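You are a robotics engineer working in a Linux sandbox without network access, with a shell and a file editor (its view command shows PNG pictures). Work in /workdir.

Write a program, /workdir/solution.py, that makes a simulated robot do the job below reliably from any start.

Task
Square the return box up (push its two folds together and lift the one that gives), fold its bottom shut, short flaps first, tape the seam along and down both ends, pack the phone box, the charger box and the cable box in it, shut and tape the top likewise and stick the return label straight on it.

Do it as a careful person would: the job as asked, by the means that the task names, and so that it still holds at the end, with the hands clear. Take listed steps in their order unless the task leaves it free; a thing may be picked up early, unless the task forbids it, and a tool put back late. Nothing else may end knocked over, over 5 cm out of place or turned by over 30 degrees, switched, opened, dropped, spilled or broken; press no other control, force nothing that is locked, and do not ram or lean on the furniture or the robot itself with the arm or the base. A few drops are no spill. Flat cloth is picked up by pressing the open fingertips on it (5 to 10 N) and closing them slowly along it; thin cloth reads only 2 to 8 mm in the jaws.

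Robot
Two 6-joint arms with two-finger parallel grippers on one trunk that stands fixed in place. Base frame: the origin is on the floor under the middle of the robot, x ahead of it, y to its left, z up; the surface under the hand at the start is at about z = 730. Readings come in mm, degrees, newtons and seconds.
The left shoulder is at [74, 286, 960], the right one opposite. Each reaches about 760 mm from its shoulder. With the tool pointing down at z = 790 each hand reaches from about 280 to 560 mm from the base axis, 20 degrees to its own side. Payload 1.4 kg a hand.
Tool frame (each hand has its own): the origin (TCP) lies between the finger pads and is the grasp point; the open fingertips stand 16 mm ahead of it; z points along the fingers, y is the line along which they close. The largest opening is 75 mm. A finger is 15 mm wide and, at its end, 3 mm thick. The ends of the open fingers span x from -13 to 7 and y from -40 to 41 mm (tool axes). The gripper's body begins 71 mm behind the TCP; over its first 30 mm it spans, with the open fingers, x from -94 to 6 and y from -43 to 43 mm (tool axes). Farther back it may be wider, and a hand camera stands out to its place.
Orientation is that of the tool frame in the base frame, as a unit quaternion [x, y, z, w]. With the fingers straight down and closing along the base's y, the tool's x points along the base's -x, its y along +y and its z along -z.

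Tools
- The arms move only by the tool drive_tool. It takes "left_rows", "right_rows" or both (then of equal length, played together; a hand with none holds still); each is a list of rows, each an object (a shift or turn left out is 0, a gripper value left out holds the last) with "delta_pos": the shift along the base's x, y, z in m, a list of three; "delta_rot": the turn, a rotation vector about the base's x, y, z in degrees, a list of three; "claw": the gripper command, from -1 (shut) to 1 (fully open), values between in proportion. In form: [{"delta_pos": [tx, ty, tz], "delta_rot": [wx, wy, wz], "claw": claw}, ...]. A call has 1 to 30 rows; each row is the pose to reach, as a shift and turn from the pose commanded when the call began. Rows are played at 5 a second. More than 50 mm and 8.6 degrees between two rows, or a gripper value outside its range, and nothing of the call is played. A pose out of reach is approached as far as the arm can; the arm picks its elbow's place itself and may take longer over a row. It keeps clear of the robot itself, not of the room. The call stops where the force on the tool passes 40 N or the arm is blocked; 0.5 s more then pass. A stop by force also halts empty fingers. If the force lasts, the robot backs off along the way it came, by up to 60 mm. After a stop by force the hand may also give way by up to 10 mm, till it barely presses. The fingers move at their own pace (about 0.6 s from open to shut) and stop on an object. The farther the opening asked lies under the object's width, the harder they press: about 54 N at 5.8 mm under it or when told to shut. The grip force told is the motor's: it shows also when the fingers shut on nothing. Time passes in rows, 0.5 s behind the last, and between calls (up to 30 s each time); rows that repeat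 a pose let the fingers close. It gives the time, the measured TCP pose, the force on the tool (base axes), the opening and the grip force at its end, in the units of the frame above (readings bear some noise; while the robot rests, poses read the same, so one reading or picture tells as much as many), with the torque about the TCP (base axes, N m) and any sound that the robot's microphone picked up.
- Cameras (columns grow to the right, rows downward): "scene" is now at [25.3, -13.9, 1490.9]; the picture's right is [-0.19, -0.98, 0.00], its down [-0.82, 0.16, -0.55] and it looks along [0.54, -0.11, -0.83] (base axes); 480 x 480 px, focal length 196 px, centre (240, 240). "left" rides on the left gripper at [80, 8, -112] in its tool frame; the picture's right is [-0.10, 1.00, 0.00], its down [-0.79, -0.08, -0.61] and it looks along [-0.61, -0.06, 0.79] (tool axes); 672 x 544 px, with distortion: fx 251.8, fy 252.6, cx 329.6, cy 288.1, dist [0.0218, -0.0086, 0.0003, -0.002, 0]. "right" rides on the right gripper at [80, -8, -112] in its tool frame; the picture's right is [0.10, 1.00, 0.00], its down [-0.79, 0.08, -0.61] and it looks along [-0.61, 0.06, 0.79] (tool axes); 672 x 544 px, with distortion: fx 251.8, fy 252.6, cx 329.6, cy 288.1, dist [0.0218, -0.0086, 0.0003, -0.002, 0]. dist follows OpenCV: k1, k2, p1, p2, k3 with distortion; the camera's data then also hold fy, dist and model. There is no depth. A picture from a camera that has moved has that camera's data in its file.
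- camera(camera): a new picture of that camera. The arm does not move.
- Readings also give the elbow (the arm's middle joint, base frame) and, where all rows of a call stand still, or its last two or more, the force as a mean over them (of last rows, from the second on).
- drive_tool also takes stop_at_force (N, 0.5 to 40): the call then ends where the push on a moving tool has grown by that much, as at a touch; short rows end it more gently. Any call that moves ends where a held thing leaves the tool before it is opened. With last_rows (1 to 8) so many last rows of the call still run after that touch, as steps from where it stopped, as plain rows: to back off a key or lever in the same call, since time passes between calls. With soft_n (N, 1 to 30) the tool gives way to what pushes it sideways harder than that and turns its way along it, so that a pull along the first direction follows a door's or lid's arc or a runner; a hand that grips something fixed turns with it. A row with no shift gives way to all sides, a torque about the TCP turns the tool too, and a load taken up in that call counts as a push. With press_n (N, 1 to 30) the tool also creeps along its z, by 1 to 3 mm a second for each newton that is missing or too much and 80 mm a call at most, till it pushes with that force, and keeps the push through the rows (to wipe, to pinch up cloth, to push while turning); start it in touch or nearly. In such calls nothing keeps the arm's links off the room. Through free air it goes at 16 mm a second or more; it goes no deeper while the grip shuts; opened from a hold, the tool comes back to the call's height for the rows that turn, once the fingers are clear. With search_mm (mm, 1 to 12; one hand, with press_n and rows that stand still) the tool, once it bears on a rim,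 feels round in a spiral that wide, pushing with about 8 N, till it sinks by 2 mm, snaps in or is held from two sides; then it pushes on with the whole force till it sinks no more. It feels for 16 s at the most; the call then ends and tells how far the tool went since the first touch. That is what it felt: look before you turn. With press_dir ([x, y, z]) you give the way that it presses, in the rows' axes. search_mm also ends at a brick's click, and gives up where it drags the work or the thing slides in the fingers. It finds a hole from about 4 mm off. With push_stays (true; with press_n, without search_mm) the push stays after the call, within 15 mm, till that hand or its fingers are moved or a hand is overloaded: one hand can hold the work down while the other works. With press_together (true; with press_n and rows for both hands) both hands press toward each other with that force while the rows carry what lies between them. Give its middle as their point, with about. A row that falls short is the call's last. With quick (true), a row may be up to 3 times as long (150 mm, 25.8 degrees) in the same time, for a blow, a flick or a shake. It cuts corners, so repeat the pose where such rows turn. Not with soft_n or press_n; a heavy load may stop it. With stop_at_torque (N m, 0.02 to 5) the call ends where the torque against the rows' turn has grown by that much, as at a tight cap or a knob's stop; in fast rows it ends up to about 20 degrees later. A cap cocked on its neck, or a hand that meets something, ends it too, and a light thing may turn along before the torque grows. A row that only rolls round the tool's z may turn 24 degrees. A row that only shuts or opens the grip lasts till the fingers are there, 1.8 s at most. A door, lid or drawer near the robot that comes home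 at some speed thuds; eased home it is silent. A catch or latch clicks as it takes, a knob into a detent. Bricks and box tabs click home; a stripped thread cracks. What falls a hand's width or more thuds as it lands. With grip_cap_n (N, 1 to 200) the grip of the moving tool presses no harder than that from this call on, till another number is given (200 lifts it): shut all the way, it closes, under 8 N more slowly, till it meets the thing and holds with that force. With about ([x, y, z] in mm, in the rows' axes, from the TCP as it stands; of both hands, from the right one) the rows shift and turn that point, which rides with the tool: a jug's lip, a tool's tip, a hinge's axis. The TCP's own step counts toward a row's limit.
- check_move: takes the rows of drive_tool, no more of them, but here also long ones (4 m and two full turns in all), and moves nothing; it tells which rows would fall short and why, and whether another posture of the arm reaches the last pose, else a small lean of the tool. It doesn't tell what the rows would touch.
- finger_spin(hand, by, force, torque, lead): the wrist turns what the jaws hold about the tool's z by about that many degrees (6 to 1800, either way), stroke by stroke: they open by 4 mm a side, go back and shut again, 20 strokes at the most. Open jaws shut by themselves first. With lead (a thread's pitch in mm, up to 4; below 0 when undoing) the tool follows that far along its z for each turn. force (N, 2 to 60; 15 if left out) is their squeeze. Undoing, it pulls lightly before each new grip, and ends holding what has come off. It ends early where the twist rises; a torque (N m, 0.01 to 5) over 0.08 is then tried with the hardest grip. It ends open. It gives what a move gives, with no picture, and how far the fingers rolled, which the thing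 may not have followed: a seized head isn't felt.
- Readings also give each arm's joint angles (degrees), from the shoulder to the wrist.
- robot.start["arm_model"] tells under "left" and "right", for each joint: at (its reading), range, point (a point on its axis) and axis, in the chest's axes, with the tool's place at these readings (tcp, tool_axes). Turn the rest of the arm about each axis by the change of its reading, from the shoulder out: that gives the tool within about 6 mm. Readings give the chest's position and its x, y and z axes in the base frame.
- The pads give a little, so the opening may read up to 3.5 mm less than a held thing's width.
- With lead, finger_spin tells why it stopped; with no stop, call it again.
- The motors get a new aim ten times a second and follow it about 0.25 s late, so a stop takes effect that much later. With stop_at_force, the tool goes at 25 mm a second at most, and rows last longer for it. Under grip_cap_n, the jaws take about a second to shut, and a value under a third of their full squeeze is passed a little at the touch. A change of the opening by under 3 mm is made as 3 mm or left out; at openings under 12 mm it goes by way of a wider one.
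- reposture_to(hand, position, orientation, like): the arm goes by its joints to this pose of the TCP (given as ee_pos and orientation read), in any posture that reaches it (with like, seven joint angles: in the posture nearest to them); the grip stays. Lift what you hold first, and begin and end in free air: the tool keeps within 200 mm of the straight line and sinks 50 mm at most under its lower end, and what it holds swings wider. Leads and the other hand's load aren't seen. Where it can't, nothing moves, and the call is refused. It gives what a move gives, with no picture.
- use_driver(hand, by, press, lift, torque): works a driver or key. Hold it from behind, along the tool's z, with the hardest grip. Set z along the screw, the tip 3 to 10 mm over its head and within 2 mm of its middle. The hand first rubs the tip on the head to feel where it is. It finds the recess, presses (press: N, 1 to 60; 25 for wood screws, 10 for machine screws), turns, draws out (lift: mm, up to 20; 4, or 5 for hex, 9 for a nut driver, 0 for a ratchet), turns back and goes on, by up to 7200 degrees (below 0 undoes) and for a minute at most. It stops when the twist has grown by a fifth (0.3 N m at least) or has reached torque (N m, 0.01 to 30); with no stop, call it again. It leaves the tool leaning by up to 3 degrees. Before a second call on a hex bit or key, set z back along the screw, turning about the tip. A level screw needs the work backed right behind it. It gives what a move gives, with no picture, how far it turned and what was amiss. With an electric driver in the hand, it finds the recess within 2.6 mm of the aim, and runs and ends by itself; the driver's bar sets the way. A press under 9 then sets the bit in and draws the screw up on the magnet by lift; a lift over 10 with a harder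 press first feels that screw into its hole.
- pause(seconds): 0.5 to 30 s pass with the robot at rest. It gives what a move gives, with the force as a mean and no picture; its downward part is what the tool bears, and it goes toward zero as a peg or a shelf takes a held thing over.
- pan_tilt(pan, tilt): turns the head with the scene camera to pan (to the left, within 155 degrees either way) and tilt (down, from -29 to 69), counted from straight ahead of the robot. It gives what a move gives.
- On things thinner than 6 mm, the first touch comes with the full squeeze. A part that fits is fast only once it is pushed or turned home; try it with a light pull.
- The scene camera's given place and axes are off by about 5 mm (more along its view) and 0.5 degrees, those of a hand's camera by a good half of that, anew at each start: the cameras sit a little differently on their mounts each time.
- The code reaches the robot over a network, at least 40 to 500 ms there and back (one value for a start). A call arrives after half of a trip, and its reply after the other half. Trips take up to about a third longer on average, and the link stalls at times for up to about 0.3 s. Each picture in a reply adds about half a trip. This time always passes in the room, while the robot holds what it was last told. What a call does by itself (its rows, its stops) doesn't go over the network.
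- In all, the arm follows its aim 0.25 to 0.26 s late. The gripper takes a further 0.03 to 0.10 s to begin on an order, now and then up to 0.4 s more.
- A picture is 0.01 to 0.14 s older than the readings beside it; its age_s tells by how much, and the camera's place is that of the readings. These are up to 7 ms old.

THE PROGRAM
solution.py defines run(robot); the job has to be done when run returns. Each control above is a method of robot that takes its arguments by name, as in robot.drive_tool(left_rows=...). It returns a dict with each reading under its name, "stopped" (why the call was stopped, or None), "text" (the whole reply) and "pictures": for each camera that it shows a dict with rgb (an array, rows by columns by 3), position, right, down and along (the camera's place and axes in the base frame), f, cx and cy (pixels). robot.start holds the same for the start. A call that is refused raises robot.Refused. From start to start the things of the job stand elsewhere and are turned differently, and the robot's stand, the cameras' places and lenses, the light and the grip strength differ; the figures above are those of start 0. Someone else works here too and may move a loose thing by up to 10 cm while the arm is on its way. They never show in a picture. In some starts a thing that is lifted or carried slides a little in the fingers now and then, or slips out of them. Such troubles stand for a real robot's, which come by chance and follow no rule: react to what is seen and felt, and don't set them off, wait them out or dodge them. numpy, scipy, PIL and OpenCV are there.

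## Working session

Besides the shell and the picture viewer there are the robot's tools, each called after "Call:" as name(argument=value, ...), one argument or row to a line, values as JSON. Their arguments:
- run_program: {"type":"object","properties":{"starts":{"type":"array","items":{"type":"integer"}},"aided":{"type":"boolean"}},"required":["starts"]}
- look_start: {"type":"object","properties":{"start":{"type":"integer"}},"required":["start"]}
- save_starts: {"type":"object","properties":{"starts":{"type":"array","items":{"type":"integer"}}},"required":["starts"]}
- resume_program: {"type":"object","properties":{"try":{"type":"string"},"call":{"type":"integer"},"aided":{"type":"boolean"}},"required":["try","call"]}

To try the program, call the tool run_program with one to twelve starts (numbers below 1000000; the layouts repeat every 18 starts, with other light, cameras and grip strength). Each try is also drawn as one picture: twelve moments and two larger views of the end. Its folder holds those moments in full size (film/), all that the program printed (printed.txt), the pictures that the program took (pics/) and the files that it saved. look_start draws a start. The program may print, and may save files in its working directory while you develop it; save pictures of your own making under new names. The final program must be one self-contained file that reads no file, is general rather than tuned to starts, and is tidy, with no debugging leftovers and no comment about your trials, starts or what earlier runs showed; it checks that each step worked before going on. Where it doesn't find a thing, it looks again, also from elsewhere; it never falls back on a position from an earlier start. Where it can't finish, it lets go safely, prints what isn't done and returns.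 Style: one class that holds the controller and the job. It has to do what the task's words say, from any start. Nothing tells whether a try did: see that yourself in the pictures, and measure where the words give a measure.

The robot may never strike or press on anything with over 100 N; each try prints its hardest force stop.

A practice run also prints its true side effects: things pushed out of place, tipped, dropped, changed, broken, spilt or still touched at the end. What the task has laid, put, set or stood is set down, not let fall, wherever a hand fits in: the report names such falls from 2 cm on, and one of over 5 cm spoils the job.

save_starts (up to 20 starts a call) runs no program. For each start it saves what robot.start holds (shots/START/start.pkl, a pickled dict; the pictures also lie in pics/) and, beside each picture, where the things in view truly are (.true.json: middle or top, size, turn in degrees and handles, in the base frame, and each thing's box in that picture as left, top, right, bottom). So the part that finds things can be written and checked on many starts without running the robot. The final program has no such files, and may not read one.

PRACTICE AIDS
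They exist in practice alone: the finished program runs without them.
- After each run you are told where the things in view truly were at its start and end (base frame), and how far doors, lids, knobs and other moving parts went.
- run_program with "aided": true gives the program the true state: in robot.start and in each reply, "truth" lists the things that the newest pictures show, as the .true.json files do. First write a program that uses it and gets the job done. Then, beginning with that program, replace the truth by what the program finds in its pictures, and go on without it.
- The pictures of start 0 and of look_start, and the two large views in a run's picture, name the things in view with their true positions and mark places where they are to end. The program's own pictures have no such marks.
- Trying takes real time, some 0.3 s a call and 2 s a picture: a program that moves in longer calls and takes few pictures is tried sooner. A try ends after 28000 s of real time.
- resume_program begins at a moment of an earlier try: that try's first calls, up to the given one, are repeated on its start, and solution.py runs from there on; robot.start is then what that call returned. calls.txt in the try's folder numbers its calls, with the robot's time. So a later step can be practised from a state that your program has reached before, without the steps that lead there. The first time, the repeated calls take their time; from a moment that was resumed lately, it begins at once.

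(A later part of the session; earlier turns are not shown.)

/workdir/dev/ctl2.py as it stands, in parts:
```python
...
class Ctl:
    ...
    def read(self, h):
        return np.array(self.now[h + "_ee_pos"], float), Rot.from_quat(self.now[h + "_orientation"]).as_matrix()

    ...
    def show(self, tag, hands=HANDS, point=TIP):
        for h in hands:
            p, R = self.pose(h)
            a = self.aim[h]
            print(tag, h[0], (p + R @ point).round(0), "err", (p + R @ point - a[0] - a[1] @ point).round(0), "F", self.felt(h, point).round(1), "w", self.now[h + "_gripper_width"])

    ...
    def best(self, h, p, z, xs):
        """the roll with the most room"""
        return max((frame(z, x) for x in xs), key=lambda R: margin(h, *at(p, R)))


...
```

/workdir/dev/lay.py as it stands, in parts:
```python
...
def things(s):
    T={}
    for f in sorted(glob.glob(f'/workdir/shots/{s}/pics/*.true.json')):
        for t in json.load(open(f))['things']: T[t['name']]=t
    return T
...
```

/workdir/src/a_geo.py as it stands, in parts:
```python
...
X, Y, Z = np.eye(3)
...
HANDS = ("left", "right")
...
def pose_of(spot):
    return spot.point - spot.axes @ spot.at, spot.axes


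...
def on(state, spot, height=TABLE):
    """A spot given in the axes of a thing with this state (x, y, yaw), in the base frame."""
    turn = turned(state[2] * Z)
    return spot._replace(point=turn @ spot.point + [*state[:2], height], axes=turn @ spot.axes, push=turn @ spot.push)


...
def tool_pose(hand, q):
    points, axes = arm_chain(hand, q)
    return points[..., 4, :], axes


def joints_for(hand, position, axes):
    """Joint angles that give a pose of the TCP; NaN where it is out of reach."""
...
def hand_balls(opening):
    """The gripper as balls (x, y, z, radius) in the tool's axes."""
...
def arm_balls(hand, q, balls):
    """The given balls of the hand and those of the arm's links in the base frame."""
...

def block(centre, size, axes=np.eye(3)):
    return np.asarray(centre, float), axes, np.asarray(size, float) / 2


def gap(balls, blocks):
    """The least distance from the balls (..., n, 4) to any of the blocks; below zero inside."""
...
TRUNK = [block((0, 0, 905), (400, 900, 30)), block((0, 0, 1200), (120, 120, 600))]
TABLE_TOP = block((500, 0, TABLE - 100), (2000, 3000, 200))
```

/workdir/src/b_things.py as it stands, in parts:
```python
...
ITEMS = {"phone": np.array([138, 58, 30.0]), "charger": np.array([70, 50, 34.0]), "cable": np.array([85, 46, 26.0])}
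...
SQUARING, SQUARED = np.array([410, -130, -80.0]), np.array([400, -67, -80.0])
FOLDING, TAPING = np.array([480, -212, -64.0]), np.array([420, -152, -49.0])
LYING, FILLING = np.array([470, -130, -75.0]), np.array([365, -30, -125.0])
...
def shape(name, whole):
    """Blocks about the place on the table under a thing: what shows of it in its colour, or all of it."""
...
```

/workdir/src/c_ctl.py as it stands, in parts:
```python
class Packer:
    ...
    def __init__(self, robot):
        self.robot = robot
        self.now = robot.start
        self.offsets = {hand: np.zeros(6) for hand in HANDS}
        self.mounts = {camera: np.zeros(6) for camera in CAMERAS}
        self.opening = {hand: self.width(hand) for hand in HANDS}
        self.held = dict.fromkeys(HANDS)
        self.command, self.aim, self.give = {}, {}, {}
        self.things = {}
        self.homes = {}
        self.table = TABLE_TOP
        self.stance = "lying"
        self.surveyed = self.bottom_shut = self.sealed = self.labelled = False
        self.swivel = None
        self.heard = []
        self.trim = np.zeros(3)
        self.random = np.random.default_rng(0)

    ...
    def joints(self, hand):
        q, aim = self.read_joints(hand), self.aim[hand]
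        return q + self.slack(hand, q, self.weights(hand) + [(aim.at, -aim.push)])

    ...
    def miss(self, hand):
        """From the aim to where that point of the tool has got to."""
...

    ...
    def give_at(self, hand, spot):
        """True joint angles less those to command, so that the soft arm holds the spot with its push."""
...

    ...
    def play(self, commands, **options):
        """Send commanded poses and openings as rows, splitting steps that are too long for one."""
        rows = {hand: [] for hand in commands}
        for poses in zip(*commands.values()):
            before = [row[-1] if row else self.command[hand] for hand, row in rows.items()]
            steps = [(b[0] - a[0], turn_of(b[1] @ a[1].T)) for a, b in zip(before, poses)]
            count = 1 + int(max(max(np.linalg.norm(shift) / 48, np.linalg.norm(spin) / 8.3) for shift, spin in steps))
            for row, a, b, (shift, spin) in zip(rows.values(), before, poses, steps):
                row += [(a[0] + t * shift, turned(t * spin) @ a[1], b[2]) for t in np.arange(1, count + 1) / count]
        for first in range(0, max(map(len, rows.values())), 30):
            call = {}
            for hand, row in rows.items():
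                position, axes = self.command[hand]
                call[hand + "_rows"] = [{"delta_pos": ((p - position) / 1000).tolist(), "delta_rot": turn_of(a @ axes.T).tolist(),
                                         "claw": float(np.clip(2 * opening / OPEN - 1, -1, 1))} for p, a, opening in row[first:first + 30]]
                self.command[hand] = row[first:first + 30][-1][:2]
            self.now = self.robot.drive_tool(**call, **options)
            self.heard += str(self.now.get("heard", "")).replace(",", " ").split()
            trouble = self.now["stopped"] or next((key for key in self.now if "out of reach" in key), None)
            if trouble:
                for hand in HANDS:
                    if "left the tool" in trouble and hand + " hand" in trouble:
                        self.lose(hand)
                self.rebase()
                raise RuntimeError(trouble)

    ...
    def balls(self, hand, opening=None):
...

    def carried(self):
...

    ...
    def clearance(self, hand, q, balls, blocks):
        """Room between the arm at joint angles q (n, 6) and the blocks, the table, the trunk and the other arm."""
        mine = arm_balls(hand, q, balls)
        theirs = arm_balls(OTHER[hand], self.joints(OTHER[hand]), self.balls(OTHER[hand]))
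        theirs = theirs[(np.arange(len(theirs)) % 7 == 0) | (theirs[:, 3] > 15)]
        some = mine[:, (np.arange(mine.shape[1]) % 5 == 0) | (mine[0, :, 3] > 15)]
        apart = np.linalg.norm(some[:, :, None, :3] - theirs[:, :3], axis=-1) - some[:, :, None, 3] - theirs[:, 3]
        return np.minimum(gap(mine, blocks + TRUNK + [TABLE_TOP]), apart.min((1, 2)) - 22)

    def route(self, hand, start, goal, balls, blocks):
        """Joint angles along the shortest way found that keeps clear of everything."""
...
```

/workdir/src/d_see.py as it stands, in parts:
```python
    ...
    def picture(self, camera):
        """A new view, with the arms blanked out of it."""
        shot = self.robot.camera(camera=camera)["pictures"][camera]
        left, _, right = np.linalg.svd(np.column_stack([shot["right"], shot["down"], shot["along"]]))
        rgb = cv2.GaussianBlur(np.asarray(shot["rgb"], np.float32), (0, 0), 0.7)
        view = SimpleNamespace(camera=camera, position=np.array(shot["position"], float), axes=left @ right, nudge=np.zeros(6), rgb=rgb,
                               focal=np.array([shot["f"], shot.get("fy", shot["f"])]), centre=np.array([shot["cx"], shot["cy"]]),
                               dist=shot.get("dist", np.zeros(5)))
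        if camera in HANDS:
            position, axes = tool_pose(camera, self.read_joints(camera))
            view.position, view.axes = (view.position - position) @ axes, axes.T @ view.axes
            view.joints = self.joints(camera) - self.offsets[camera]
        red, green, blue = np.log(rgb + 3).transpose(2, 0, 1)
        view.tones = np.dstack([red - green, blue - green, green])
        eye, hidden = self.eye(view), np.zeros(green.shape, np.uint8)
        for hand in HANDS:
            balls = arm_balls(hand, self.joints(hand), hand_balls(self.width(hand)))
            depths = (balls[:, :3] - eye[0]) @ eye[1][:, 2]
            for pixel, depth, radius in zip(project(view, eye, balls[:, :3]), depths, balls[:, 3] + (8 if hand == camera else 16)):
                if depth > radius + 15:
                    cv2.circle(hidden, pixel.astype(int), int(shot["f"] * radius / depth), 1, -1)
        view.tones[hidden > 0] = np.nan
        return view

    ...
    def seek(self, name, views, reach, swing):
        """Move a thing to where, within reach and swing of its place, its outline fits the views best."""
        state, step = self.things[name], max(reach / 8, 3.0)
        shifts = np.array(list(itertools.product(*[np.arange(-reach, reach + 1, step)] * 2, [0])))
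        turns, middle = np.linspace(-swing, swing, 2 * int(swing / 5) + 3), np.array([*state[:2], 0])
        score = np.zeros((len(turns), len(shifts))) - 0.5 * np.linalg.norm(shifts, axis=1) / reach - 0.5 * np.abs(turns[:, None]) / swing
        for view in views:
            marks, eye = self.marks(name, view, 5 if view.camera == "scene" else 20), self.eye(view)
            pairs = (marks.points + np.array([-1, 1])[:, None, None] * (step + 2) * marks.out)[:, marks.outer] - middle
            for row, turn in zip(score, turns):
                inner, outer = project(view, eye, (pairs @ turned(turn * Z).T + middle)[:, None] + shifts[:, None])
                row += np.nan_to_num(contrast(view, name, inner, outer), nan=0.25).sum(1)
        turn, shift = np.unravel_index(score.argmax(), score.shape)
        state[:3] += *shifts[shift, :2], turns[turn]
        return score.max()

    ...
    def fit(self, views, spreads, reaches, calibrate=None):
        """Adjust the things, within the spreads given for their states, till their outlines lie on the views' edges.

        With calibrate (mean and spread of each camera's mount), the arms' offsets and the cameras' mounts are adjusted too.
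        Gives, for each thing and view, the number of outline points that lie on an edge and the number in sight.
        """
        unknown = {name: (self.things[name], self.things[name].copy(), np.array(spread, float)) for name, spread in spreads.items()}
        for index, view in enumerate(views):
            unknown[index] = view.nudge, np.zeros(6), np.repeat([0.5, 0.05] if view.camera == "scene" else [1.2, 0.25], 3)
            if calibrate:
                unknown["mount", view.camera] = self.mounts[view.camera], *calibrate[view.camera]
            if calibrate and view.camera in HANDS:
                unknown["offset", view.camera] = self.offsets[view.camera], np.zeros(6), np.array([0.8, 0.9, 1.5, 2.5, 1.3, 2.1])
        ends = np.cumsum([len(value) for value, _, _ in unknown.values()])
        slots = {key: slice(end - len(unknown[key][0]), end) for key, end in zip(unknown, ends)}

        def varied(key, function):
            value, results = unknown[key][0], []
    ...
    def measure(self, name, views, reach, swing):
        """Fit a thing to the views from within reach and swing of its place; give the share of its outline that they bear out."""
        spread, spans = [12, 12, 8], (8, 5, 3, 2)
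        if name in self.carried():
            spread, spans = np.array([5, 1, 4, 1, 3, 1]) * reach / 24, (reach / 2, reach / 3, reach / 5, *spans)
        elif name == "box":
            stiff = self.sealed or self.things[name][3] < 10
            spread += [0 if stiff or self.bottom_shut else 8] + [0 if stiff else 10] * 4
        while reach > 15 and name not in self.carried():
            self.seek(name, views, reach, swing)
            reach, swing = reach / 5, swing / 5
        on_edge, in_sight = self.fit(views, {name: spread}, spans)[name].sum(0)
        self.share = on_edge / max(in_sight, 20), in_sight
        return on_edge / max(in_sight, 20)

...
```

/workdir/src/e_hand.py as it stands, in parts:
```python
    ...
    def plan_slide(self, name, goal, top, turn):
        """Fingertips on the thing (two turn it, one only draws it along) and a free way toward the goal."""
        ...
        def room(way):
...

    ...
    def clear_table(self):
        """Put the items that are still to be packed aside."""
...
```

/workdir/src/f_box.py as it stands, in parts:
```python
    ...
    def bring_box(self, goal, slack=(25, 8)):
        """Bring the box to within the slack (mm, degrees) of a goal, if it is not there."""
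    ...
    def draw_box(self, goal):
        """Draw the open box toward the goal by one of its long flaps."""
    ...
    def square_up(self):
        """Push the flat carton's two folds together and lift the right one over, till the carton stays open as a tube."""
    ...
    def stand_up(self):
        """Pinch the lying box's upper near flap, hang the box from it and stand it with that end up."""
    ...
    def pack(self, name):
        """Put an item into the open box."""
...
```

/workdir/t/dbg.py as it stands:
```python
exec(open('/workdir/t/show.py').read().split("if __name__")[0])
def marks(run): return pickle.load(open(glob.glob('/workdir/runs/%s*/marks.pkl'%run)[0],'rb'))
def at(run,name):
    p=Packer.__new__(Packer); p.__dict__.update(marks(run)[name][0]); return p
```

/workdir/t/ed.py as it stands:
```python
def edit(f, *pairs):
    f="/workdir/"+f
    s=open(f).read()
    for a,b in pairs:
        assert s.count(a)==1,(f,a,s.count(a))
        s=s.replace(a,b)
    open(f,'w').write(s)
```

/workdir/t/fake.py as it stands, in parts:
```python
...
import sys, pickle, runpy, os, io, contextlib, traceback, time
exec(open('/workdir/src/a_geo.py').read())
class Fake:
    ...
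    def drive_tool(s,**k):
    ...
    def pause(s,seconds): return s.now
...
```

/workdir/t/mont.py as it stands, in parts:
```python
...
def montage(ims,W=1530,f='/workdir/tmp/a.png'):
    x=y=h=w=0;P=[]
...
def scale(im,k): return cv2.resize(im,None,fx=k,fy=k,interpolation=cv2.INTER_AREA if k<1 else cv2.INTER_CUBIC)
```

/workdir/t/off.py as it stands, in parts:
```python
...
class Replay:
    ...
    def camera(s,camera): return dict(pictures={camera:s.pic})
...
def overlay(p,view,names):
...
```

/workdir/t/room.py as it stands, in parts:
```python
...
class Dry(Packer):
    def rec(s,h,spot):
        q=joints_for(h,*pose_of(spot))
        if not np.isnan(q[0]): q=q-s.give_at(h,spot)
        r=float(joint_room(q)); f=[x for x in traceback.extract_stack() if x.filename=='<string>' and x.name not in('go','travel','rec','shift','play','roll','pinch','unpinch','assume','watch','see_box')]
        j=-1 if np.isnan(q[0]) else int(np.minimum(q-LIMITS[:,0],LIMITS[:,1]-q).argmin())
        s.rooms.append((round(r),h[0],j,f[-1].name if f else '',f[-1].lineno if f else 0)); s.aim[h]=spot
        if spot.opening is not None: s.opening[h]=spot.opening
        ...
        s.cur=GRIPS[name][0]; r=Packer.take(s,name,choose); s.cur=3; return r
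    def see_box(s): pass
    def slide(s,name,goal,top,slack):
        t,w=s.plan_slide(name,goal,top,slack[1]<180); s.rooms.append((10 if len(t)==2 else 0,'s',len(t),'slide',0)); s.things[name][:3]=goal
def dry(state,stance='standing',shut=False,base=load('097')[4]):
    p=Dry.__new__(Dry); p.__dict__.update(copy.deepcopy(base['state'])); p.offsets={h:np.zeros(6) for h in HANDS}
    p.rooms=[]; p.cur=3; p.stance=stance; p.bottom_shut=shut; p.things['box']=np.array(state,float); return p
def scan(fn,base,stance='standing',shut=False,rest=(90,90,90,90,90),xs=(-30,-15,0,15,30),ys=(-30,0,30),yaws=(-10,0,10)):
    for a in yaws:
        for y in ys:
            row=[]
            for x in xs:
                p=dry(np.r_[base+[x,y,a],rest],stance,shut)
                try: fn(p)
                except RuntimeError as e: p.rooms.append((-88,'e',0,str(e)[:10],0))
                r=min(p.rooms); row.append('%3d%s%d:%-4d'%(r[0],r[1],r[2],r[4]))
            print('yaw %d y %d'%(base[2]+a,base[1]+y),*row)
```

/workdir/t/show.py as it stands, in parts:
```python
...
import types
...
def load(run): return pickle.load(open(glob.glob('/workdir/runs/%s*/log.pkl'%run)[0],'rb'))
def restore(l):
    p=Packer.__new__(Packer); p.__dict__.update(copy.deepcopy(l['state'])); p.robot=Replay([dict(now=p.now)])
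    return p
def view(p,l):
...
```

View /workdir/tmp/a.png

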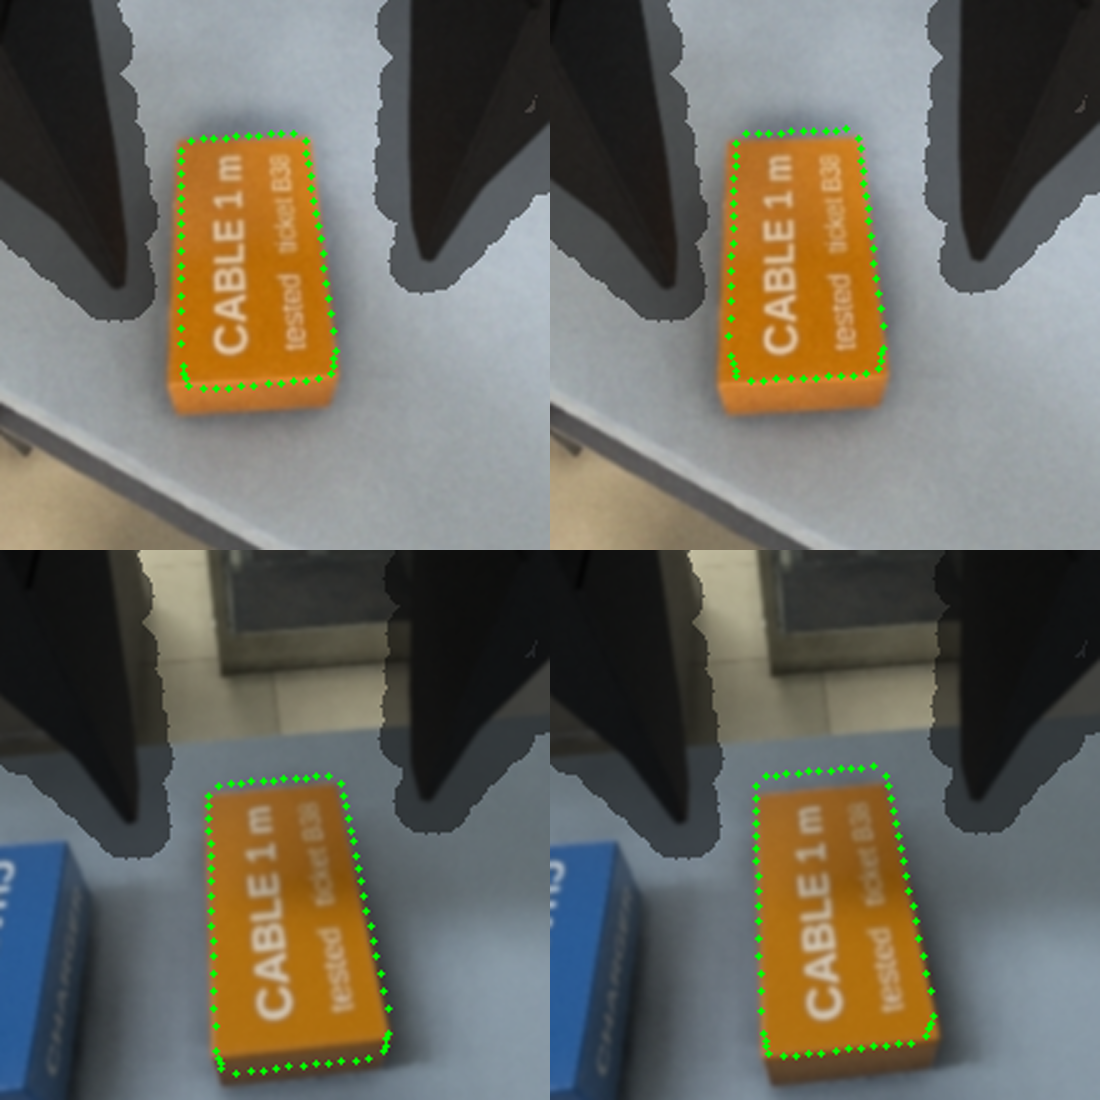

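```bash
cd /workdir/t && cat > t1.py <<'E'
exec(open('dbg.py').read())
for run in ('106_start3','106_start0','106_start1','106_start2'):
    L=load(run)
    for i,l in enumerate(L):
        if l.get('name') in ITEMS and l['camera']=='left' and np.isfinite(l['truth'][0]):
            p=restore(l); v=view(p,l); n=l['name']; best=None
            for dz in range(-24,25,4):
                v.nudge[:]=0; p.things[n]=l['truth'].copy(); 
                v.position=v.position; pos0=v.position.copy()
                tool=tool_pose('left',p.joints('left'))[1]
                v.position=pos0+dz*Z@tool
                sh=p.measure(n,[v],24,12); v.position=pos0
                if best is None or sh>best[0]+0.0: best=[sh,[dz],(p.things[n]-l['truth'])[:2]]
                elif sh==best[0]: best[1].append(dz)
            print(run[-1],i,n,l['truth'][:2].round(),p.joints('left').round(),'share %.2f'%best[0],best[1],best[2].round(),'| found',(l['found']-l['truth'])[:2].round())
E
python3 t1.py
```

```text
3 15 phone [552. 117.] [20. 62. 43. 59. 89. -5.] share 1.00 [0, 4, 8, 12, 16] [ 2. -1.] | found [-3.  1.]
3 16 phone [347. 206.] [ 17.  11. 127.  28.  94.  17.] share 1.00 [-24, -20, -8, 0, 4, 8, 12, 16] [19. -1.] | found [2. 1.]
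3 17 charger [397. -45.] [41. 60. 47. 73. 90. 62.] share 1.00 [-24, -20, -16, -12, -4, 0] [-18.  -6.] | found [-0. -2.]
3 18 charger [477. 209.] [ 18.  43.  79.  58.  90. -72.] share 1.00 [-20, -16, -12, -8, -4, 0, 4] [ 2. 14.] | found [ 1. -1.]
3 19 cable [554. -50.] [ 38.  67.  39.  44. 107.  26.] share 1.00 [-20, -16, -12, -8, -4, 0, 4, 8, 12, 16] [ 7. -4.] | found [ 2. -2.]
3 20 cable [551. 254.] [ -1.  45.  80.  37.  60. -56.] share 1.00 [-16, -12, -8, -4, 0, 4, 8, 12, 16] [ 4. -4.] | found [3. 0.]
3 170 phone [347. 206.] [14. 36. 97. 63. 86. 14.] share 1.00 [-12, -8, -4, 0, 4, 8, 12, 16, 20] [-5.  2.] | found [-1.  1.]
3 174 charger [477. 209.] [ 16.  44.  76.  60.  90. -74.] share 1.00 [-20, -16, -12, -8, 0, 4] [ 3. 17.] | found [2. 1.]
3 178 cable [551. 254.] [  7.  69.  33.  79.  90. -51.] share 1.00 [-24, -16, -12] [16.  3.] | found [12. -2.]
3 183 cable [551. 254.] [  7.  68.  33.  78.  90. -52.] share 1.00 [-24, -20, -16, -12, 0, 4] [-2. 16.] | found [ 7. -1.]
0 15 phone [426. 156.] [ 26.  39.  85.  55.  90. -46.] share 1.00 [16] [  5. -11.] | found [2. 1.]
0 16 phone [327. 208.] [ 16.  21. 116.  44.  90.  16.] share 1.00 [-8, -4, 0, 4, 8, 12, 16, 20, 24] [-1.  2.] | found [4. 2.]
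0 17 charger [ 392. -133.] [ 55.  64.  38.  63. 111.  55.] share 1.00 [-24, -20, -16, -12, -8, -4, 0, 4, 8, 12, 16, 20] [12. -2.] | found [ 2. -1.]
0 18 charger [460. 211.] [  8.  35.  92.  49.  65. -81.] share 1.00 [-16, -12, -8, -4, 0, 4, 8, 12, 16, 20, 24] [  3. -11.] | found [ 4. -3.]
0 19 cable [474.  35.] [31. 65. 38. 72. 92. 21.] share 1.00 [-20, -16, -12, 0, 4] [-15.   4.] | found [ 2. -1.]
0 20 cable [551. 223.] [ 5. 60. 50. 71. 95. 95.] share 1.00 [-24, -20, -16, -12] [  1. -19.] | found [3. 9.]
1 15 phone [463.  84.] [26. 51. 65. 61. 93. 45.] share 1.00 [-20, -12, -4, 0, 4, 8, 12, 16, 20, 24] [-13.  -6.] | found [ 1. -2.]
1 16 phone [328. 213.] [ 17.  17. 121.  38.  92.  17.] share 1.00 [-20, -8, -4, 0, 4, 8, 12, 16, 20] [-15.  -0.] | found [ 1. -1.]
1 17 charger [313.  95.] [ 32.  24. 110.  46.  90.  59.] share 1.00 [-24, -20, -16, -12, -8, 0, 4] [-16. -10.] | found [ 1. -3.]
1 18 charger [327. 301.] [  0.  18. 118.  44.  90.   0.] share 1.00 [-24, -20, -16, -12, -8, 0, 4] [-17.   1.] | found [ 1. -1.]
2 15 charger [589. -15.] [ 33.  70.  33.  43. 100.  14.] share 1.00 [-12, -8, -4, 0, 4, 8, 12, 16, 20] [ 6. -3.] | found [ 3. -1.]
2 16 charger [325. 312.] [  9.   2. 141.  23. 122.  64.] share 1.00 [-4, 20] [4. 4.] | found [4. 5.]
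```

```bash
cd /workdir/t && python3 - <<'E'
exec(open('ed.py').read())
edit('src/d_see.py',("""            unknown[index] = view.nudge, np.zeros(6), np.repeat([0.5, 0.05] if view.camera == "scene" else [1.2, 0.25], 3)
""","""            sway = [0.5, 0.5, 0.5, 0.05, 0.05, 0.05] if view.camera == "scene" else [1.2, 1.2, 1.2 if len(views) > 1 else 5, 0.25, 0.25, 0.25]
            unknown[index] = view.nudge, np.zeros(6), np.array(sway)
"""),
("""        while reach > 15 and name not in self.carried():
""","""        for view in views:
            view.nudge[:] = 0
        while reach > 15 and name not in self.carried():
"""))
E
cat > t1.py <<'E'
exec(open('dbg.py').read())
for run in ('106_start3','106_start0','106_start1','106_start2'):
    L=load(run); out=[]
    for i,l in enumerate(L):
        if l.get('name') in (*ITEMS,'gun') and l['first']==i and (i+1==len(L) or L[i+1].get('first')!=i) and np.isfinite(l['truth'][0]):
            p=restore(l); v=view(p,l); n=l['name']
            if n in p.carried(): continue
            sh=p.measure(n,[v],24,12)
            out.append('%d %s %.2f %s|%s'%(i,n[:2],sh,(p.things[n]-l['truth'])[:2].round().astype(int),(l['found']-l['truth'])[:2].round().astype(int)))
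    print(*out,sep='; ')
L=load('106_start3'); out=[]
for i,l in enumerate(L):
    if l.get('name')=='box' and l['camera']=='scene':
        p=restore(l); v=view(p,l); sh=p.measure('box',[v],24,12)
        out.append('%d %.2f/%d %s'%(i,sh,p.share[1],(p.things['box'][:2]-l['truth'][:2]).round()))
print(*out,sep='; ')
E
python3 t1.py
```

```text
15 ph 0.78 [-3  1]|[-3  1]; 16 ph 1.00 [1 2]|[2 1]; 17 ch 1.00 [ 0 -2]|[ 0 -2]; 18 ch 1.00 [1 0]|[ 1 -1]; 19 ca 1.00 [ 4 -2]|[ 2 -2]; 20 ca 1.00 [2 1]|[3 0]; 31 gu 0.87 [ 1 -5]|[ 1 -5]; 32 gu 0.87 [3 1]|[3 1]; 145 gu 0.81 [-2 -4]|[-1 -4]; 170 ph 1.00 [-1  1]|[-1  1]; 174 ch 1.00 [2 2]|[2 1]; 178 ca 0.50 [ 24 -16]|[12 -2]; 183 ca 1.00 [6 0]|[ 7 -1]
15 ph 0.96 [2 1]|[2 1]; 16 ph 1.00 [3 2]|[4 2]; 17 ch 1.00 [ 3 -1]|[ 2 -1]; 18 ch 1.00 [5 0]|[ 4 -3]; 19 ca 1.00 [ 1 -1]|[ 2 -1]; 20 ca 0.69 [3 9]|[3 9]; 31 gu 0.96 [-1 -4]|[-1 -4]; 32 gu 0.86 [0 2]|[-1  1]; 62 gu 0.85 [-1  1]|[-1  2]; 63 gu 0.89 [ 2 -1]|[ 3 -1]
15 ph 1.00 [ 3 -2]|[ 1 -2]; 16 ph 1.00 [ 1 -1]|[ 1 -1]; 17 ch 1.00 [ 0 -3]|[ 1 -3]; 18 ch 1.00 [0 0]|[ 1 -1]; 29 gu 0.88 [-6 -6]|[-7 -5]; 30 gu 0.84 [-7 -4]|[-7 -4]; 60 gu 0.96 [-4 -1]|[-5 -1]; 61 gu 0.93 [-4 -2]|[-7 -5]; 62 gu 0.88 [-6 -5]|[-7 -5]
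15 ch 1.00 [ 2 -1]|[ 3 -1]; 16 ch 0.97 [3 3]|[4 5]
21 1.00/67 [1. 0.]; 23 1.00/74 [4. 1.]; 25 1.00/47 [6. 3.]; 28 0.87/46 [ 6. -3.]; 33 0.98/107 [5. 2.]; 36 0.95/101 [4. 3.]; 39 0.98/125 [ 6. -0.]; 42 1.00/90 [ 5. -1.]; 45 0.97/106 [5. 0.]; 48 1.00/59 [6. 0.]; 51 0.99/111 [5. 0.]; 54 1.00/62 [ 5. -0.]; 57 0.93/27 [ 7. -3.]; 64 0.96/25 [7. 1.]; 67 0.86/121 [4. 0.]; 70 0.50/10 [ 7. -2.]; 73 0.92/121 [3. 1.]; 76 0.89/70 [ 5. -0.]; 79 1.00/23 [ 8. -2.]; 86 0.50/10 [ 6. -3.]; 89 0.95/113 [ 4. -0.]; 92 0.95/60 [ 6. -1.]; 95 0.93/29 [5. 2.]; 102 0.97/33 [7. 1.]; 105 0.90/121 [4. 1.]; 108 0.50/10 [ 7. -1.]; 111 0.90/119 [4. 0.]; 114 0.93/68 [ 5. -0.]; 117 1.00/22 [ 8. -4.]; 124 0.70/16 [6. 1.]; 127 0.91/118 [3. 0.]; 130 0.91/64 [ 5. -0.]; 133 1.00/24 [6. 1.]; 136 0.98/100 [4. 0.]; 139 0.98/95 [4. 1.]; 142 0.97/106 [5. 2.]; 146 0.95/55 [7. 1.]; 150 1.00/59 [6. 3.]; 152 0.98/109 [5. 0.]; 158 0.95/103 [ 5. -1.]; 161 0.98/109 [23.  5.]; 164 0.98/83 [ 3. -0.]; 167 0.95/81 [9. 1.]; 171 0.86/56 [9. 1.]; 175 0.98/55 [9. 1.]
```

```bash
cd /workdir/t && cat > t1.py <<'E'
exec(open('dbg.py').read())
L=load('106_start3'); ims=[]
for i in (178,183):
    l=L[i]; p=restore(l); v=view(p,l); p.things['cable']=l['truth'].copy()
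    print({k:v for k,v in l['pic'].items() if k in('age_s','position')},p.now['left_joint angles'],p.now['time'],p.miss('left'), l['T']['cable box'])
    im=overlay(p,v,['cable']); ims.append(scale(np.ascontiguousarray(im[180:400,230:450]),2.5))
montage(ims)
E
python3 t1.py; sed -n 603,607p ../runs/106_start3/calls.txt;  sed -n 619,623p ../runs/106_start3/calls.txt
```

```text
{'position': array([522. , 334.1, 931.7]), 'age_s': 0.053} [8.3, 69.0, 0.0, 32.6, 74.9, 90.7, -49.9] 1139.5 [-0.35  0.64 -4.35] {'name': 'cable box', 'centre': [565.0, 249.0, 743.0], 'size': [85.0, 46.0, 26.0], 'yaw': -61.0, 'tilt': 0, 'foot_top_z': [730.0, 756.0], 'n': 606}
{'position': array([524.2, 335.4, 935.5]), 'age_s': 0.041} [8.1, 68.3, 0.0, 32.7, 74.7, 90.0, -50.6] 1169.4 [ 1.51 -0.06  0.51] {'name': 'cable box', 'centre': [565.0, 249.0, 743.0], 'size': [85.0, 46.0, 26.0], 'yaw': -61.0, 'tilt': 0, 'foot_top_z': [730.0, 756.0], 'n': 622}
603 1133.6 s drive_tool
604 1135.3 s drive_tool
605 1139.5 s drive_tool
606 1139.5 s camera
607 1140.4 s reposture_to
619 1160.9 s camera
620 1161.0 s camera
621 1169.4 s drive_tool
622 1169.5 s camera
623 1171.1 s drive_tool
```

View /workdir/tmp/a.png

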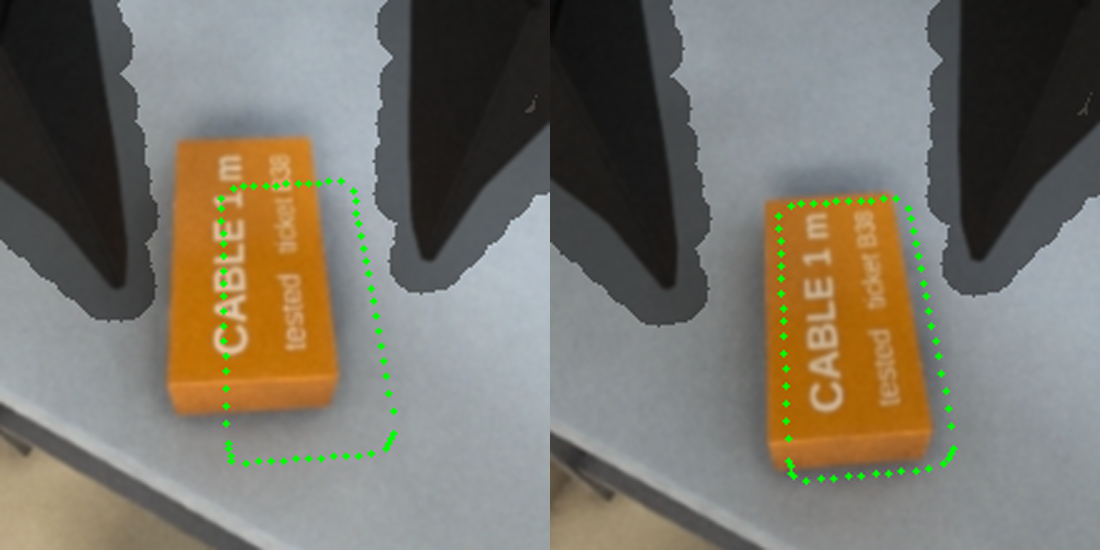

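```bash
cd /workdir/t && python3 - <<'E'
exec(open('ed.py').read())
edit('src/d_see.py',("""        shot = self.robot.camera(camera=camera)["pictures"][camera]
""","""        if not self.at_rest:
            self.now, self.at_rest = self.robot.pause(seconds=0.6), True
        shot = self.robot.camera(camera=camera)["pictures"][camera]
"""))
edit('src/c_ctl.py',("            self.now = self.robot.drive_tool(**call, **options)\n","            self.now, self.at_rest = self.robot.drive_tool(**call, **options), False\n"),
("self.surveyed = self.bottom_shut","self.at_rest = self.surveyed = self.bottom_shut"))
edit('t/room.py',("    def see_box(s): pass\n","    def see_box(s): pass\n    def bring_box(s,*a): pass\n    def clear_table(s): pass\n    def lies(s): pass\n"),
("'watch','see_box')","'watch','see_box','approach')"),
("base=load('097')[4]","base=load('106_start3')[40]"),
("        s.rooms.append((round(r),h[0],j,","        if not np.isnan(q[0]): s.trunk.append((round(float(gap(arm_balls(h,joints_for(h,*pose_of(spot)),hand_balls(s.opening[h])),TRUNK))),f[-1].lineno if f else 0))\n        s.rooms.append((round(r),h[0],j,"),
("p.rooms=[];","p.rooms=[]; p.trunk=[];"),
("row.append('%3d%s%d:%-4d'%(r[0],r[1],r[2],r[4]))","row.append('%3d%s%d:%-4d t%-3d'%(r[0],r[1],r[2],r[4],min(p.trunk)[0]))"))
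edit('t/show.py',("p.robot=Replay([dict(now=p.now)])","p.robot=Replay([dict(now=p.now)]); p.at_rest=True"))
E
cat > t1.py <<'E'
exec(open('room.py').read())
def sq(p):
    p.slide=lambda *a:None; p.square_up()
print('square'); scan(sq,SQUARING,'lying',False,(2,0,0,0,0),xs=(0,15,30,45,60),ys=(-60,-30,0),yaws=(-10,0))
print('stand'); scan(lambda p:p.stand_up(),np.array([400,-30,-80.]),'lying',False,(86,0,0,0,0),xs=(0,15,30,45,60),ys=(-60,-30,0),yaws=(-10,0,10))
for n in ITEMS:
    def pk(p):
        p.things[n]=np.array([400,220,0.]); 
        for m in ITEMS:
            if m!=n: del p.things[m]
        p.pack(n)
    print(n); scan(pk,FILLING,'standing',True,(90,0,0,0,0),xs=(-30,-15,0,15),ys=(0,20,40),yaws=(0,))
E
python3 t1.py
```

```text
square
yaw -90 y -190  22r3:1211 t19   20r3:1211 t17   18r3:1211 t15   16r3:1211 t12   13r3:1211 t10 
yaw -90 y -160  29r3:1211 t22   27r3:1211 t20   26r3:1211 t18   24r3:1211 t16   21r3:1211 t13 
yaw -90 y -130  29l3:1224 t24   27l3:1224 t22   25l3:1224 t21   23l3:1224 t19   20l3:1224 t17 
yaw -80 y -190   4r3:1211 t8     0r3:1211 t4    -7r3:1211 t-2  -99r-1:1211 t-10 -99r-1:1211 t2  
yaw -80 y -160  12r3:1211 t12    8r3:1211 t9     4r3:1211 t5    -2r3:1211 t0   -99r-1:1211 t-7 
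yaw -80 y -130  18r3:1211 t15   16r3:1211 t13   12r3:1211 t9     8r3:1211 t6     1r3:1211 t0  
stand
yaw -90 y -90  14r3:1259 t-5   14r3:1259 t-2   14r3:1259 t8    14r3:1259 t13   14r3:1259 t27 
yaw -90 y -60  14r3:1259 t-5   14r3:1259 t-2   14r3:1259 t8    14r3:1259 t13   14r3:1259 t27 
yaw -90 y -30  14r3:1259 t-5   14r3:1259 t-2   14r3:1259 t8    14r3:1259 t13   14r3:1259 t27 
yaw -80 y -90  14r3:1259 t-6   14r3:1259 t-2   14r3:1259 t-2   14r3:1259 t8    14r3:1259 t16 
yaw -80 y -60  14r3:1259 t-6   14r3:1259 t-2   14r3:1259 t-2   14r3:1259 t8    14r3:1259 t16 
yaw -80 y -30  14r3:1259 t-6   14r3:1259 t-2   14r3:1259 t-2   14r3:1259 t8    14r3:1259 t16 
yaw -70 y -90  14r2:1247 t-7   14r3:1259 t-5   14r3:1259 t-2   14r3:1259 t6    14r3:1259 t12 
yaw -70 y -60  14r3:1259 t-7   14r3:1259 t-5   14r3:1259 t-2   14r3:1259 t6    14r3:1259 t12 
yaw -70 y -30  14r3:1259 t-7   14r3:1259 t-5   14r3:1259 t-2   14r3:1259 t6    14r3:1259 t12 
phone
yaw -125 y -30  18l3:1521 t27   16l3:1521 t27   14l3:1521 t27   11l3:1521 t25 
yaw -125 y -10  19l3:1519 t27   17l3:1521 t27   15l3:1521 t27   12l3:1521 t27 
yaw -125 y 10  19l3:1519 t27   18l3:1521 t27   16l3:1521 t27   14l3:1521 t27 
charger
yaw -125 y -30   6l3:1521 t31    4l3:1521 t29    1l3:1521 t28   -3l3:1521 t26 
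yaw -125 y -10   9l3:1521 t33    7l3:1521 t31    5l3:1521 t30    2l3:1521 t28 
yaw -125 y 10  11l3:1521 t35    9l3:1521 t33    7l3:1521 t32    5l3:1521 t30 
cable
yaw -125 y -30   5l3:1521 t6     3l3:1521 t21    0l3:1521 t25   -5l3:1521 t23 
yaw -125 y -10   9l3:1521 t6     7l3:1521 t21    5l3:1521 t28    2l3:1521 t26 
yaw -125 y 10  12l3:1521 t6    10l3:1521 t21    8l3:1521 t30    6l3:1521 t29 
```

```bash
cd /workdir/t && cat > t1.py <<'E'
exec(open('room.py').read())
def worst(fn,state,stance,shut):
    p=dry(state,stance,shut)
    try: fn(p)
    except RuntimeError as e: p.rooms.append((-88,'e',0,str(e)[:10],0))
    r=min(p.rooms); return '%3d%s%d:%-4d t%-3d'%(r[0],r[1],r[2],r[4],min(p.trunk+[(99,)])[0])
def pk(n):
    def f(p):
        p.things[n]=np.array([400,220,0.])
        for m in ITEMS:
            if m!=n: del p.things[m]
        p.pack(n)
    return f
for yaw in (-135,-125,-115):
  for x,y in ((365,-30),(350,-30),(350,-10),(365,-10),(350,10),(365,10)):
    FILLING=np.array([x,y,yaw*1.])
    st=np.r_[FILLING,90,0,0,0,0]
    print(FILLING,worst(lambda p:p.stand_up(),np.r_[480,-127,-76,90,0,0,0,0],'lying',True),*[worst(pk(n),st,'standing',True) for n in ITEMS],worst(lambda p:p.draw_box(FOLDING),st,'standing',True))
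E
python3 t1.py; cat ../src/[a-z]_*.py | sed -n '1259p;1521p;1247p;1256p'
```

```text
[ 365.  -30. -135.]  12r2:1247 t34    8l3:1521 t25   -1l3:1521 t27    1l3:1521 t26  -88e0:0    t99 
[ 350.  -30. -135.]  12r2:1247 t34   10l3:1521 t27    3l3:1521 t29    4l3:1521 t28  -88e0:0    t99 
[ 350.  -10. -135.]  12r2:1247 t34   12l3:1521 t27    6l3:1521 t31    8l3:1521 t29  -88e0:0    t99 
[ 365.  -10. -135.]  12r2:1247 t34    9l3:1521 t27    3l3:1521 t29    6l3:1521 t29  -88e0:0    t99 
[ 350.   10. -135.]  12r2:1247 t34   13l3:1521 t27    9l3:1521 t33   11l3:1521 t29  -88e0:0    t99 
[ 365.   10. -135.]  12r2:1247 t34   12l3:1521 t27    6l3:1521 t31    9l3:1521 t31  -88e0:0    t99 
[ 365.  -30. -125.]  12r2:1247 t34   14l3:1521 t27    1l3:1521 t28    0l3:1521 t25   13l5:1191 t28 
[ 350.  -30. -125.]  12r2:1247 t34   16l3:1521 t27    4l3:1521 t29    3l3:1521 t21   15l5:1191 t28 
[ 350.  -10. -125.]  12r2:1247 t34   17l3:1521 t27    7l3:1521 t31    7l3:1521 t21   10l5:1191 t28 
[ 365.  -10. -125.]  12r2:1247 t34   15l3:1521 t27    5l3:1521 t30    5l3:1521 t28    9l5:1191 t28 
[ 350.   10. -125.]  12r2:1247 t34   18l3:1521 t27    9l3:1521 t33   10l3:1521 t21    5l5:1191 t28 
[ 365.   10. -125.]  12r2:1247 t34   16l3:1521 t27    7l3:1521 t32    8l3:1521 t30  -88e0:0    t99 
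[ 365.  -30. -115.]  12r2:1247 t34   13l5:988  t27    3l3:1521 t29   -2l3:1521 t24   31l5:1191 t28 
[ 350.  -30. -115.]  12r2:1247 t34   12l5:988  t27    5l3:1521 t30    2l3:1521 t15   33l5:1191 t28 
[ 350.  -10. -115.]  12r2:1247 t34   14l5:988  t27    8l3:1521 t32    6l3:1521 t15   28l5:1191 t28 
[ 365.  -10. -115.]  12r2:1247 t34   15l5:988  t27    6l3:1521 t31    4l3:1521 t27   26l5:1191 t28 
[ 350.   10. -115.]  12r2:1247 t34   16l5:988  t27   10l3:1521 t34    9l3:1521 t15   23l5:1191 t28 
[ 365.   10. -115.]  12r2:1247 t34   18l5:988  t27    8l3:1521 t32    7l3:1521 t30   21l5:1191 t28 
        self.approach(right=on(state, above(bite, 0, 55)))
        hung = Spot(lifted.point + 20 * Y + (25 if self.bottom_shut else 55) * Z, tool(48), TCP, None, 1.3 * Z)
        self.go(step=10, right=[arc(angle) for angle in np.linspace(6, np.degrees(np.arctan2(144, 104 + deep)), 4)])
        self.travel("left", over(turn))
```

```bash
cd /workdir/t && python3 - <<'E'
exec(open('ed.py').read())
edit('src/a_geo.py',('''def block(centre''','''def apart(one, other):
    """The least distance between two sets of balls (..., n, 4), taking the large ones and a few of the rest."""
    one, other = (balls[..., (np.arange(balls.shape[-2]) % 6 == 0) | (balls[..., 3] > 15).reshape(-1, balls.shape[-2])[0], :] for balls in (one, other))
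    distance = np.linalg.norm(one[..., :, None, :3] - other[..., None, :, :3], axis=-1)
    return (distance - one[..., :, None, 3] - other[..., None, :, 3]).min((-2, -1))


def block(centre'''))
edit('src/c_ctl.py',("""        theirs = theirs[(np.arange(len(theirs)) % 7 == 0) | (theirs[:, 3] > 15)]
        some = mine[:, (np.arange(mine.shape[1]) % 5 == 0) | (mine[0, :, 3] > 15)]
        apart = np.linalg.norm(some[:, :, None, :3] - theirs[:, :3], axis=-1) - some[:, :, None, 3] - theirs[:, 3]
        return np.minimum(gap(mine, blocks + TRUNK + [TABLE_TOP]), apart.min((1, 2)) - 22)
""","""        return np.minimum(gap(mine, blocks + TRUNK + [TABLE_TOP]), apart(mine, theirs) - 30)
"""))
E
cat > t1.py <<'E'
exec(open('dbg.py').read())
p=at('106_start2','square_up1'); 
t,w=p.plan_slide('box',SQUARING,11,True)
for st in w[::4]:
  for rise in (0,60):
    q={h:joints_for(h,*pose_of(x._replace(point=on(st,x).point+rise*Z))) for h,x in t.items()}
    print(st.round(),rise,apart(*[arm_balls(h,q[h],hand_balls(0)) for h in HANDS]).round(),q)
E
python3 t1.py
```

```text
[ 332.  -64. -124.] 0 57.0 {'left': array([41.9 , 46.07, 92.12, 33.81, 89.69, -2.21]), 'right': array([ 29.5 ,  38.74, 110.43,  40.68,  88.22,  10.16])}
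[ 332.  -64. -124.] 60 57.0 {'left': array([41.9 , 39.52, 88.38, 44.11, 89.69, -2.21]), 'right': array([ 29.5 ,  30.37, 107.51,  51.97,  88.22,  10.16])}
[ 352.  -80. -113.] 0 56.0 {'left': array([42.84, 47.75, 88.9 , 35.35, 89.82, -1.27]), 'right': array([ 23.76,  42.44, 103.25,  44.28,  89.21,   4.51])}
[ 352.  -80. -113.] 60 56.0 {'left': array([42.84, 41.4 , 85.1 , 45.5 , 89.82, -1.27]), 'right': array([ 23.76,  34.67, 100.34,  54.96,  89.21,   4.51])}
[ 371.  -97. -102.] 0 70.0 {'left': array([44.13, 49.89, 84.78, 37.33, 90.  , -0.  ]), 'right': array([19.19, 47.21, 93.9 , 48.88, 90.  , -0.  ])}
[ 371.  -97. -102.] 60 70.0 {'left': array([44.13, 43.79, 80.89, 47.32, 90.  , -0.  ]), 'right': array([19.19, 40.11, 90.94, 58.95, 90.  , -0.  ])}
[ 391. -113.  -91.] 0 75.0 {'left': array([45.66, 52.7 , 79.33, 39.97, 90.21,  1.52]), 'right': array([15.69, 53.07, 82.33, 54.58, 90.61, -3.45])}
[ 391. -113.  -91.] 60 75.0 {'left': array([45.66, 46.93, 75.26, 49.81, 90.21,  1.52]), 'right': array([15.69, 46.68, 79.17, 64.13, 90.61, -3.45])}
[ 410. -130.  -80.] 0 80.0 {'left': array([47.33, 56.48, 71.94, 43.59, 90.44,  3.17]), 'right': array([13.11, 60.28, 67.98, 61.69, 91.05, -5.99])}
[ 410. -130.  -80.] 60 80.0 {'left': array([47.33, 51.16, 67.55, 53.3 , 90.44,  3.17]), 'right': array([13.11, 54.69, 64.31, 70.94, 91.05, -5.99])}
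```

```bash
cd /workdir/t && cat > t1.py <<'E'
exec(open('dbg.py').read())
p=at('106_start2','square_up1'); print(p.offsets)
t,w=p.plan_slide('box',SQUARING,11,True)
sp={h:x._replace(point=on(w[0],x).point+60*Z) for h,x in t.items()}
q={h:joints_for(h,*pose_of(sp[h]))-p.give_at(h,sp[h]) for h in HANDS}
A,B=[arm_balls(h,q[h],hand_balls(0)) for h in HANDS]
D=np.linalg.norm(A[:,None,:3]-B[:,:3],axis=-1)-A[:,None,3]-B[:,3]
n=len(hand_balls(0))
for k in np.argsort(D.ravel())[:6]:
    i,j=np.unravel_index(k,D.shape); print(D[i,j].round(),hand_balls(0)[i] if i<n else i-n,hand_balls(0)[j] if j<n else j-n)
q0=p.joints('right'); way=p.route('right',q0,joints_for('right',*pose_of(sp['right'])),hand_balls(75),[]) 
print(apart(A,B), len(way))
for qq in np.linspace(q0,q['right'],18): print(apart(A,arm_balls('right',qq,hand_balls(75))).round(),end=' ')
E
python3 t1.py; grep -n "drive_tool" ../runs/106_start2/calls.txt | sed -n '44,48p'; head -c 600 ../runs/106_start2/calls.txt
```

```text
{'left': array([-1.57,  0.3 , -1.46,  2.37, -1.15, -4.13]), 'right': array([ 0.8 , -0.58,  0.1 , -2.22, -0.6 ,  0.19])}
24.0 [-94. -43. -71.   0.] [-94.  43. -87.   0.]
29.0 [-90. -32. -56.   0.] [-94.  43. -87.   0.]
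32.0 [-74. -43. -71.   0.] [-94.  43. -87.   0.]
32.0 [-93.2 -32.  -68.    0. ] [-94.  43. -87.   0.]
36.0 [-90. -32. -56.   0.] [-94.  43. -71.   0.]
37.0 [-94. -43. -87.   0.] [-94.  43. -87.   0.]
55.77147947757015 2
348.0 345.0 342.0 321.0 298.0 275.0 253.0 231.0 210.0 190.0 172.0 156.0 137.0 115.0 94.0 75.0 59.0 52.0 72:72 172.4 s drive_tool
73:73 176.6 s drive_tool
78:78 181.2 s drive_tool
79:79 183.1 s drive_tool
80:80 184.3 s drive_tool
1 0.8 s reposture_to
2 1.6 s reposture_to
3 4.5 s drive_tool
4 6.9 s drive_tool
5 8.4 s pan_tilt
6 8.5 s camera
7 15.5 s drive_tool
8 15.6 s camera
9 20.0 s drive_tool
10 20.1 s camera
11 22.6 s drive_tool
12 22.7 s camera
13 24.8 s drive_tool
14 24.9 s camera
15 28.6 s drive_tool
16 28.7 s camera
17 30.9 s drive_tool
18 30.9 s camera
19 37.8 s drive_tool
20 39.2 s drive_tool
21 39.4 s camera
22 46.1 s drive_tool
23 50.8 s drive_tool
24 50.9 s camera
25 55.2 s drive_tool
26 55.4 s camera
27 57.9 s drive_tool
28 58.0 s camera
29 60.1 s drive_tool
30 60.2 s camera
31 63.9 s drive_tool
32 64.0 s 
```

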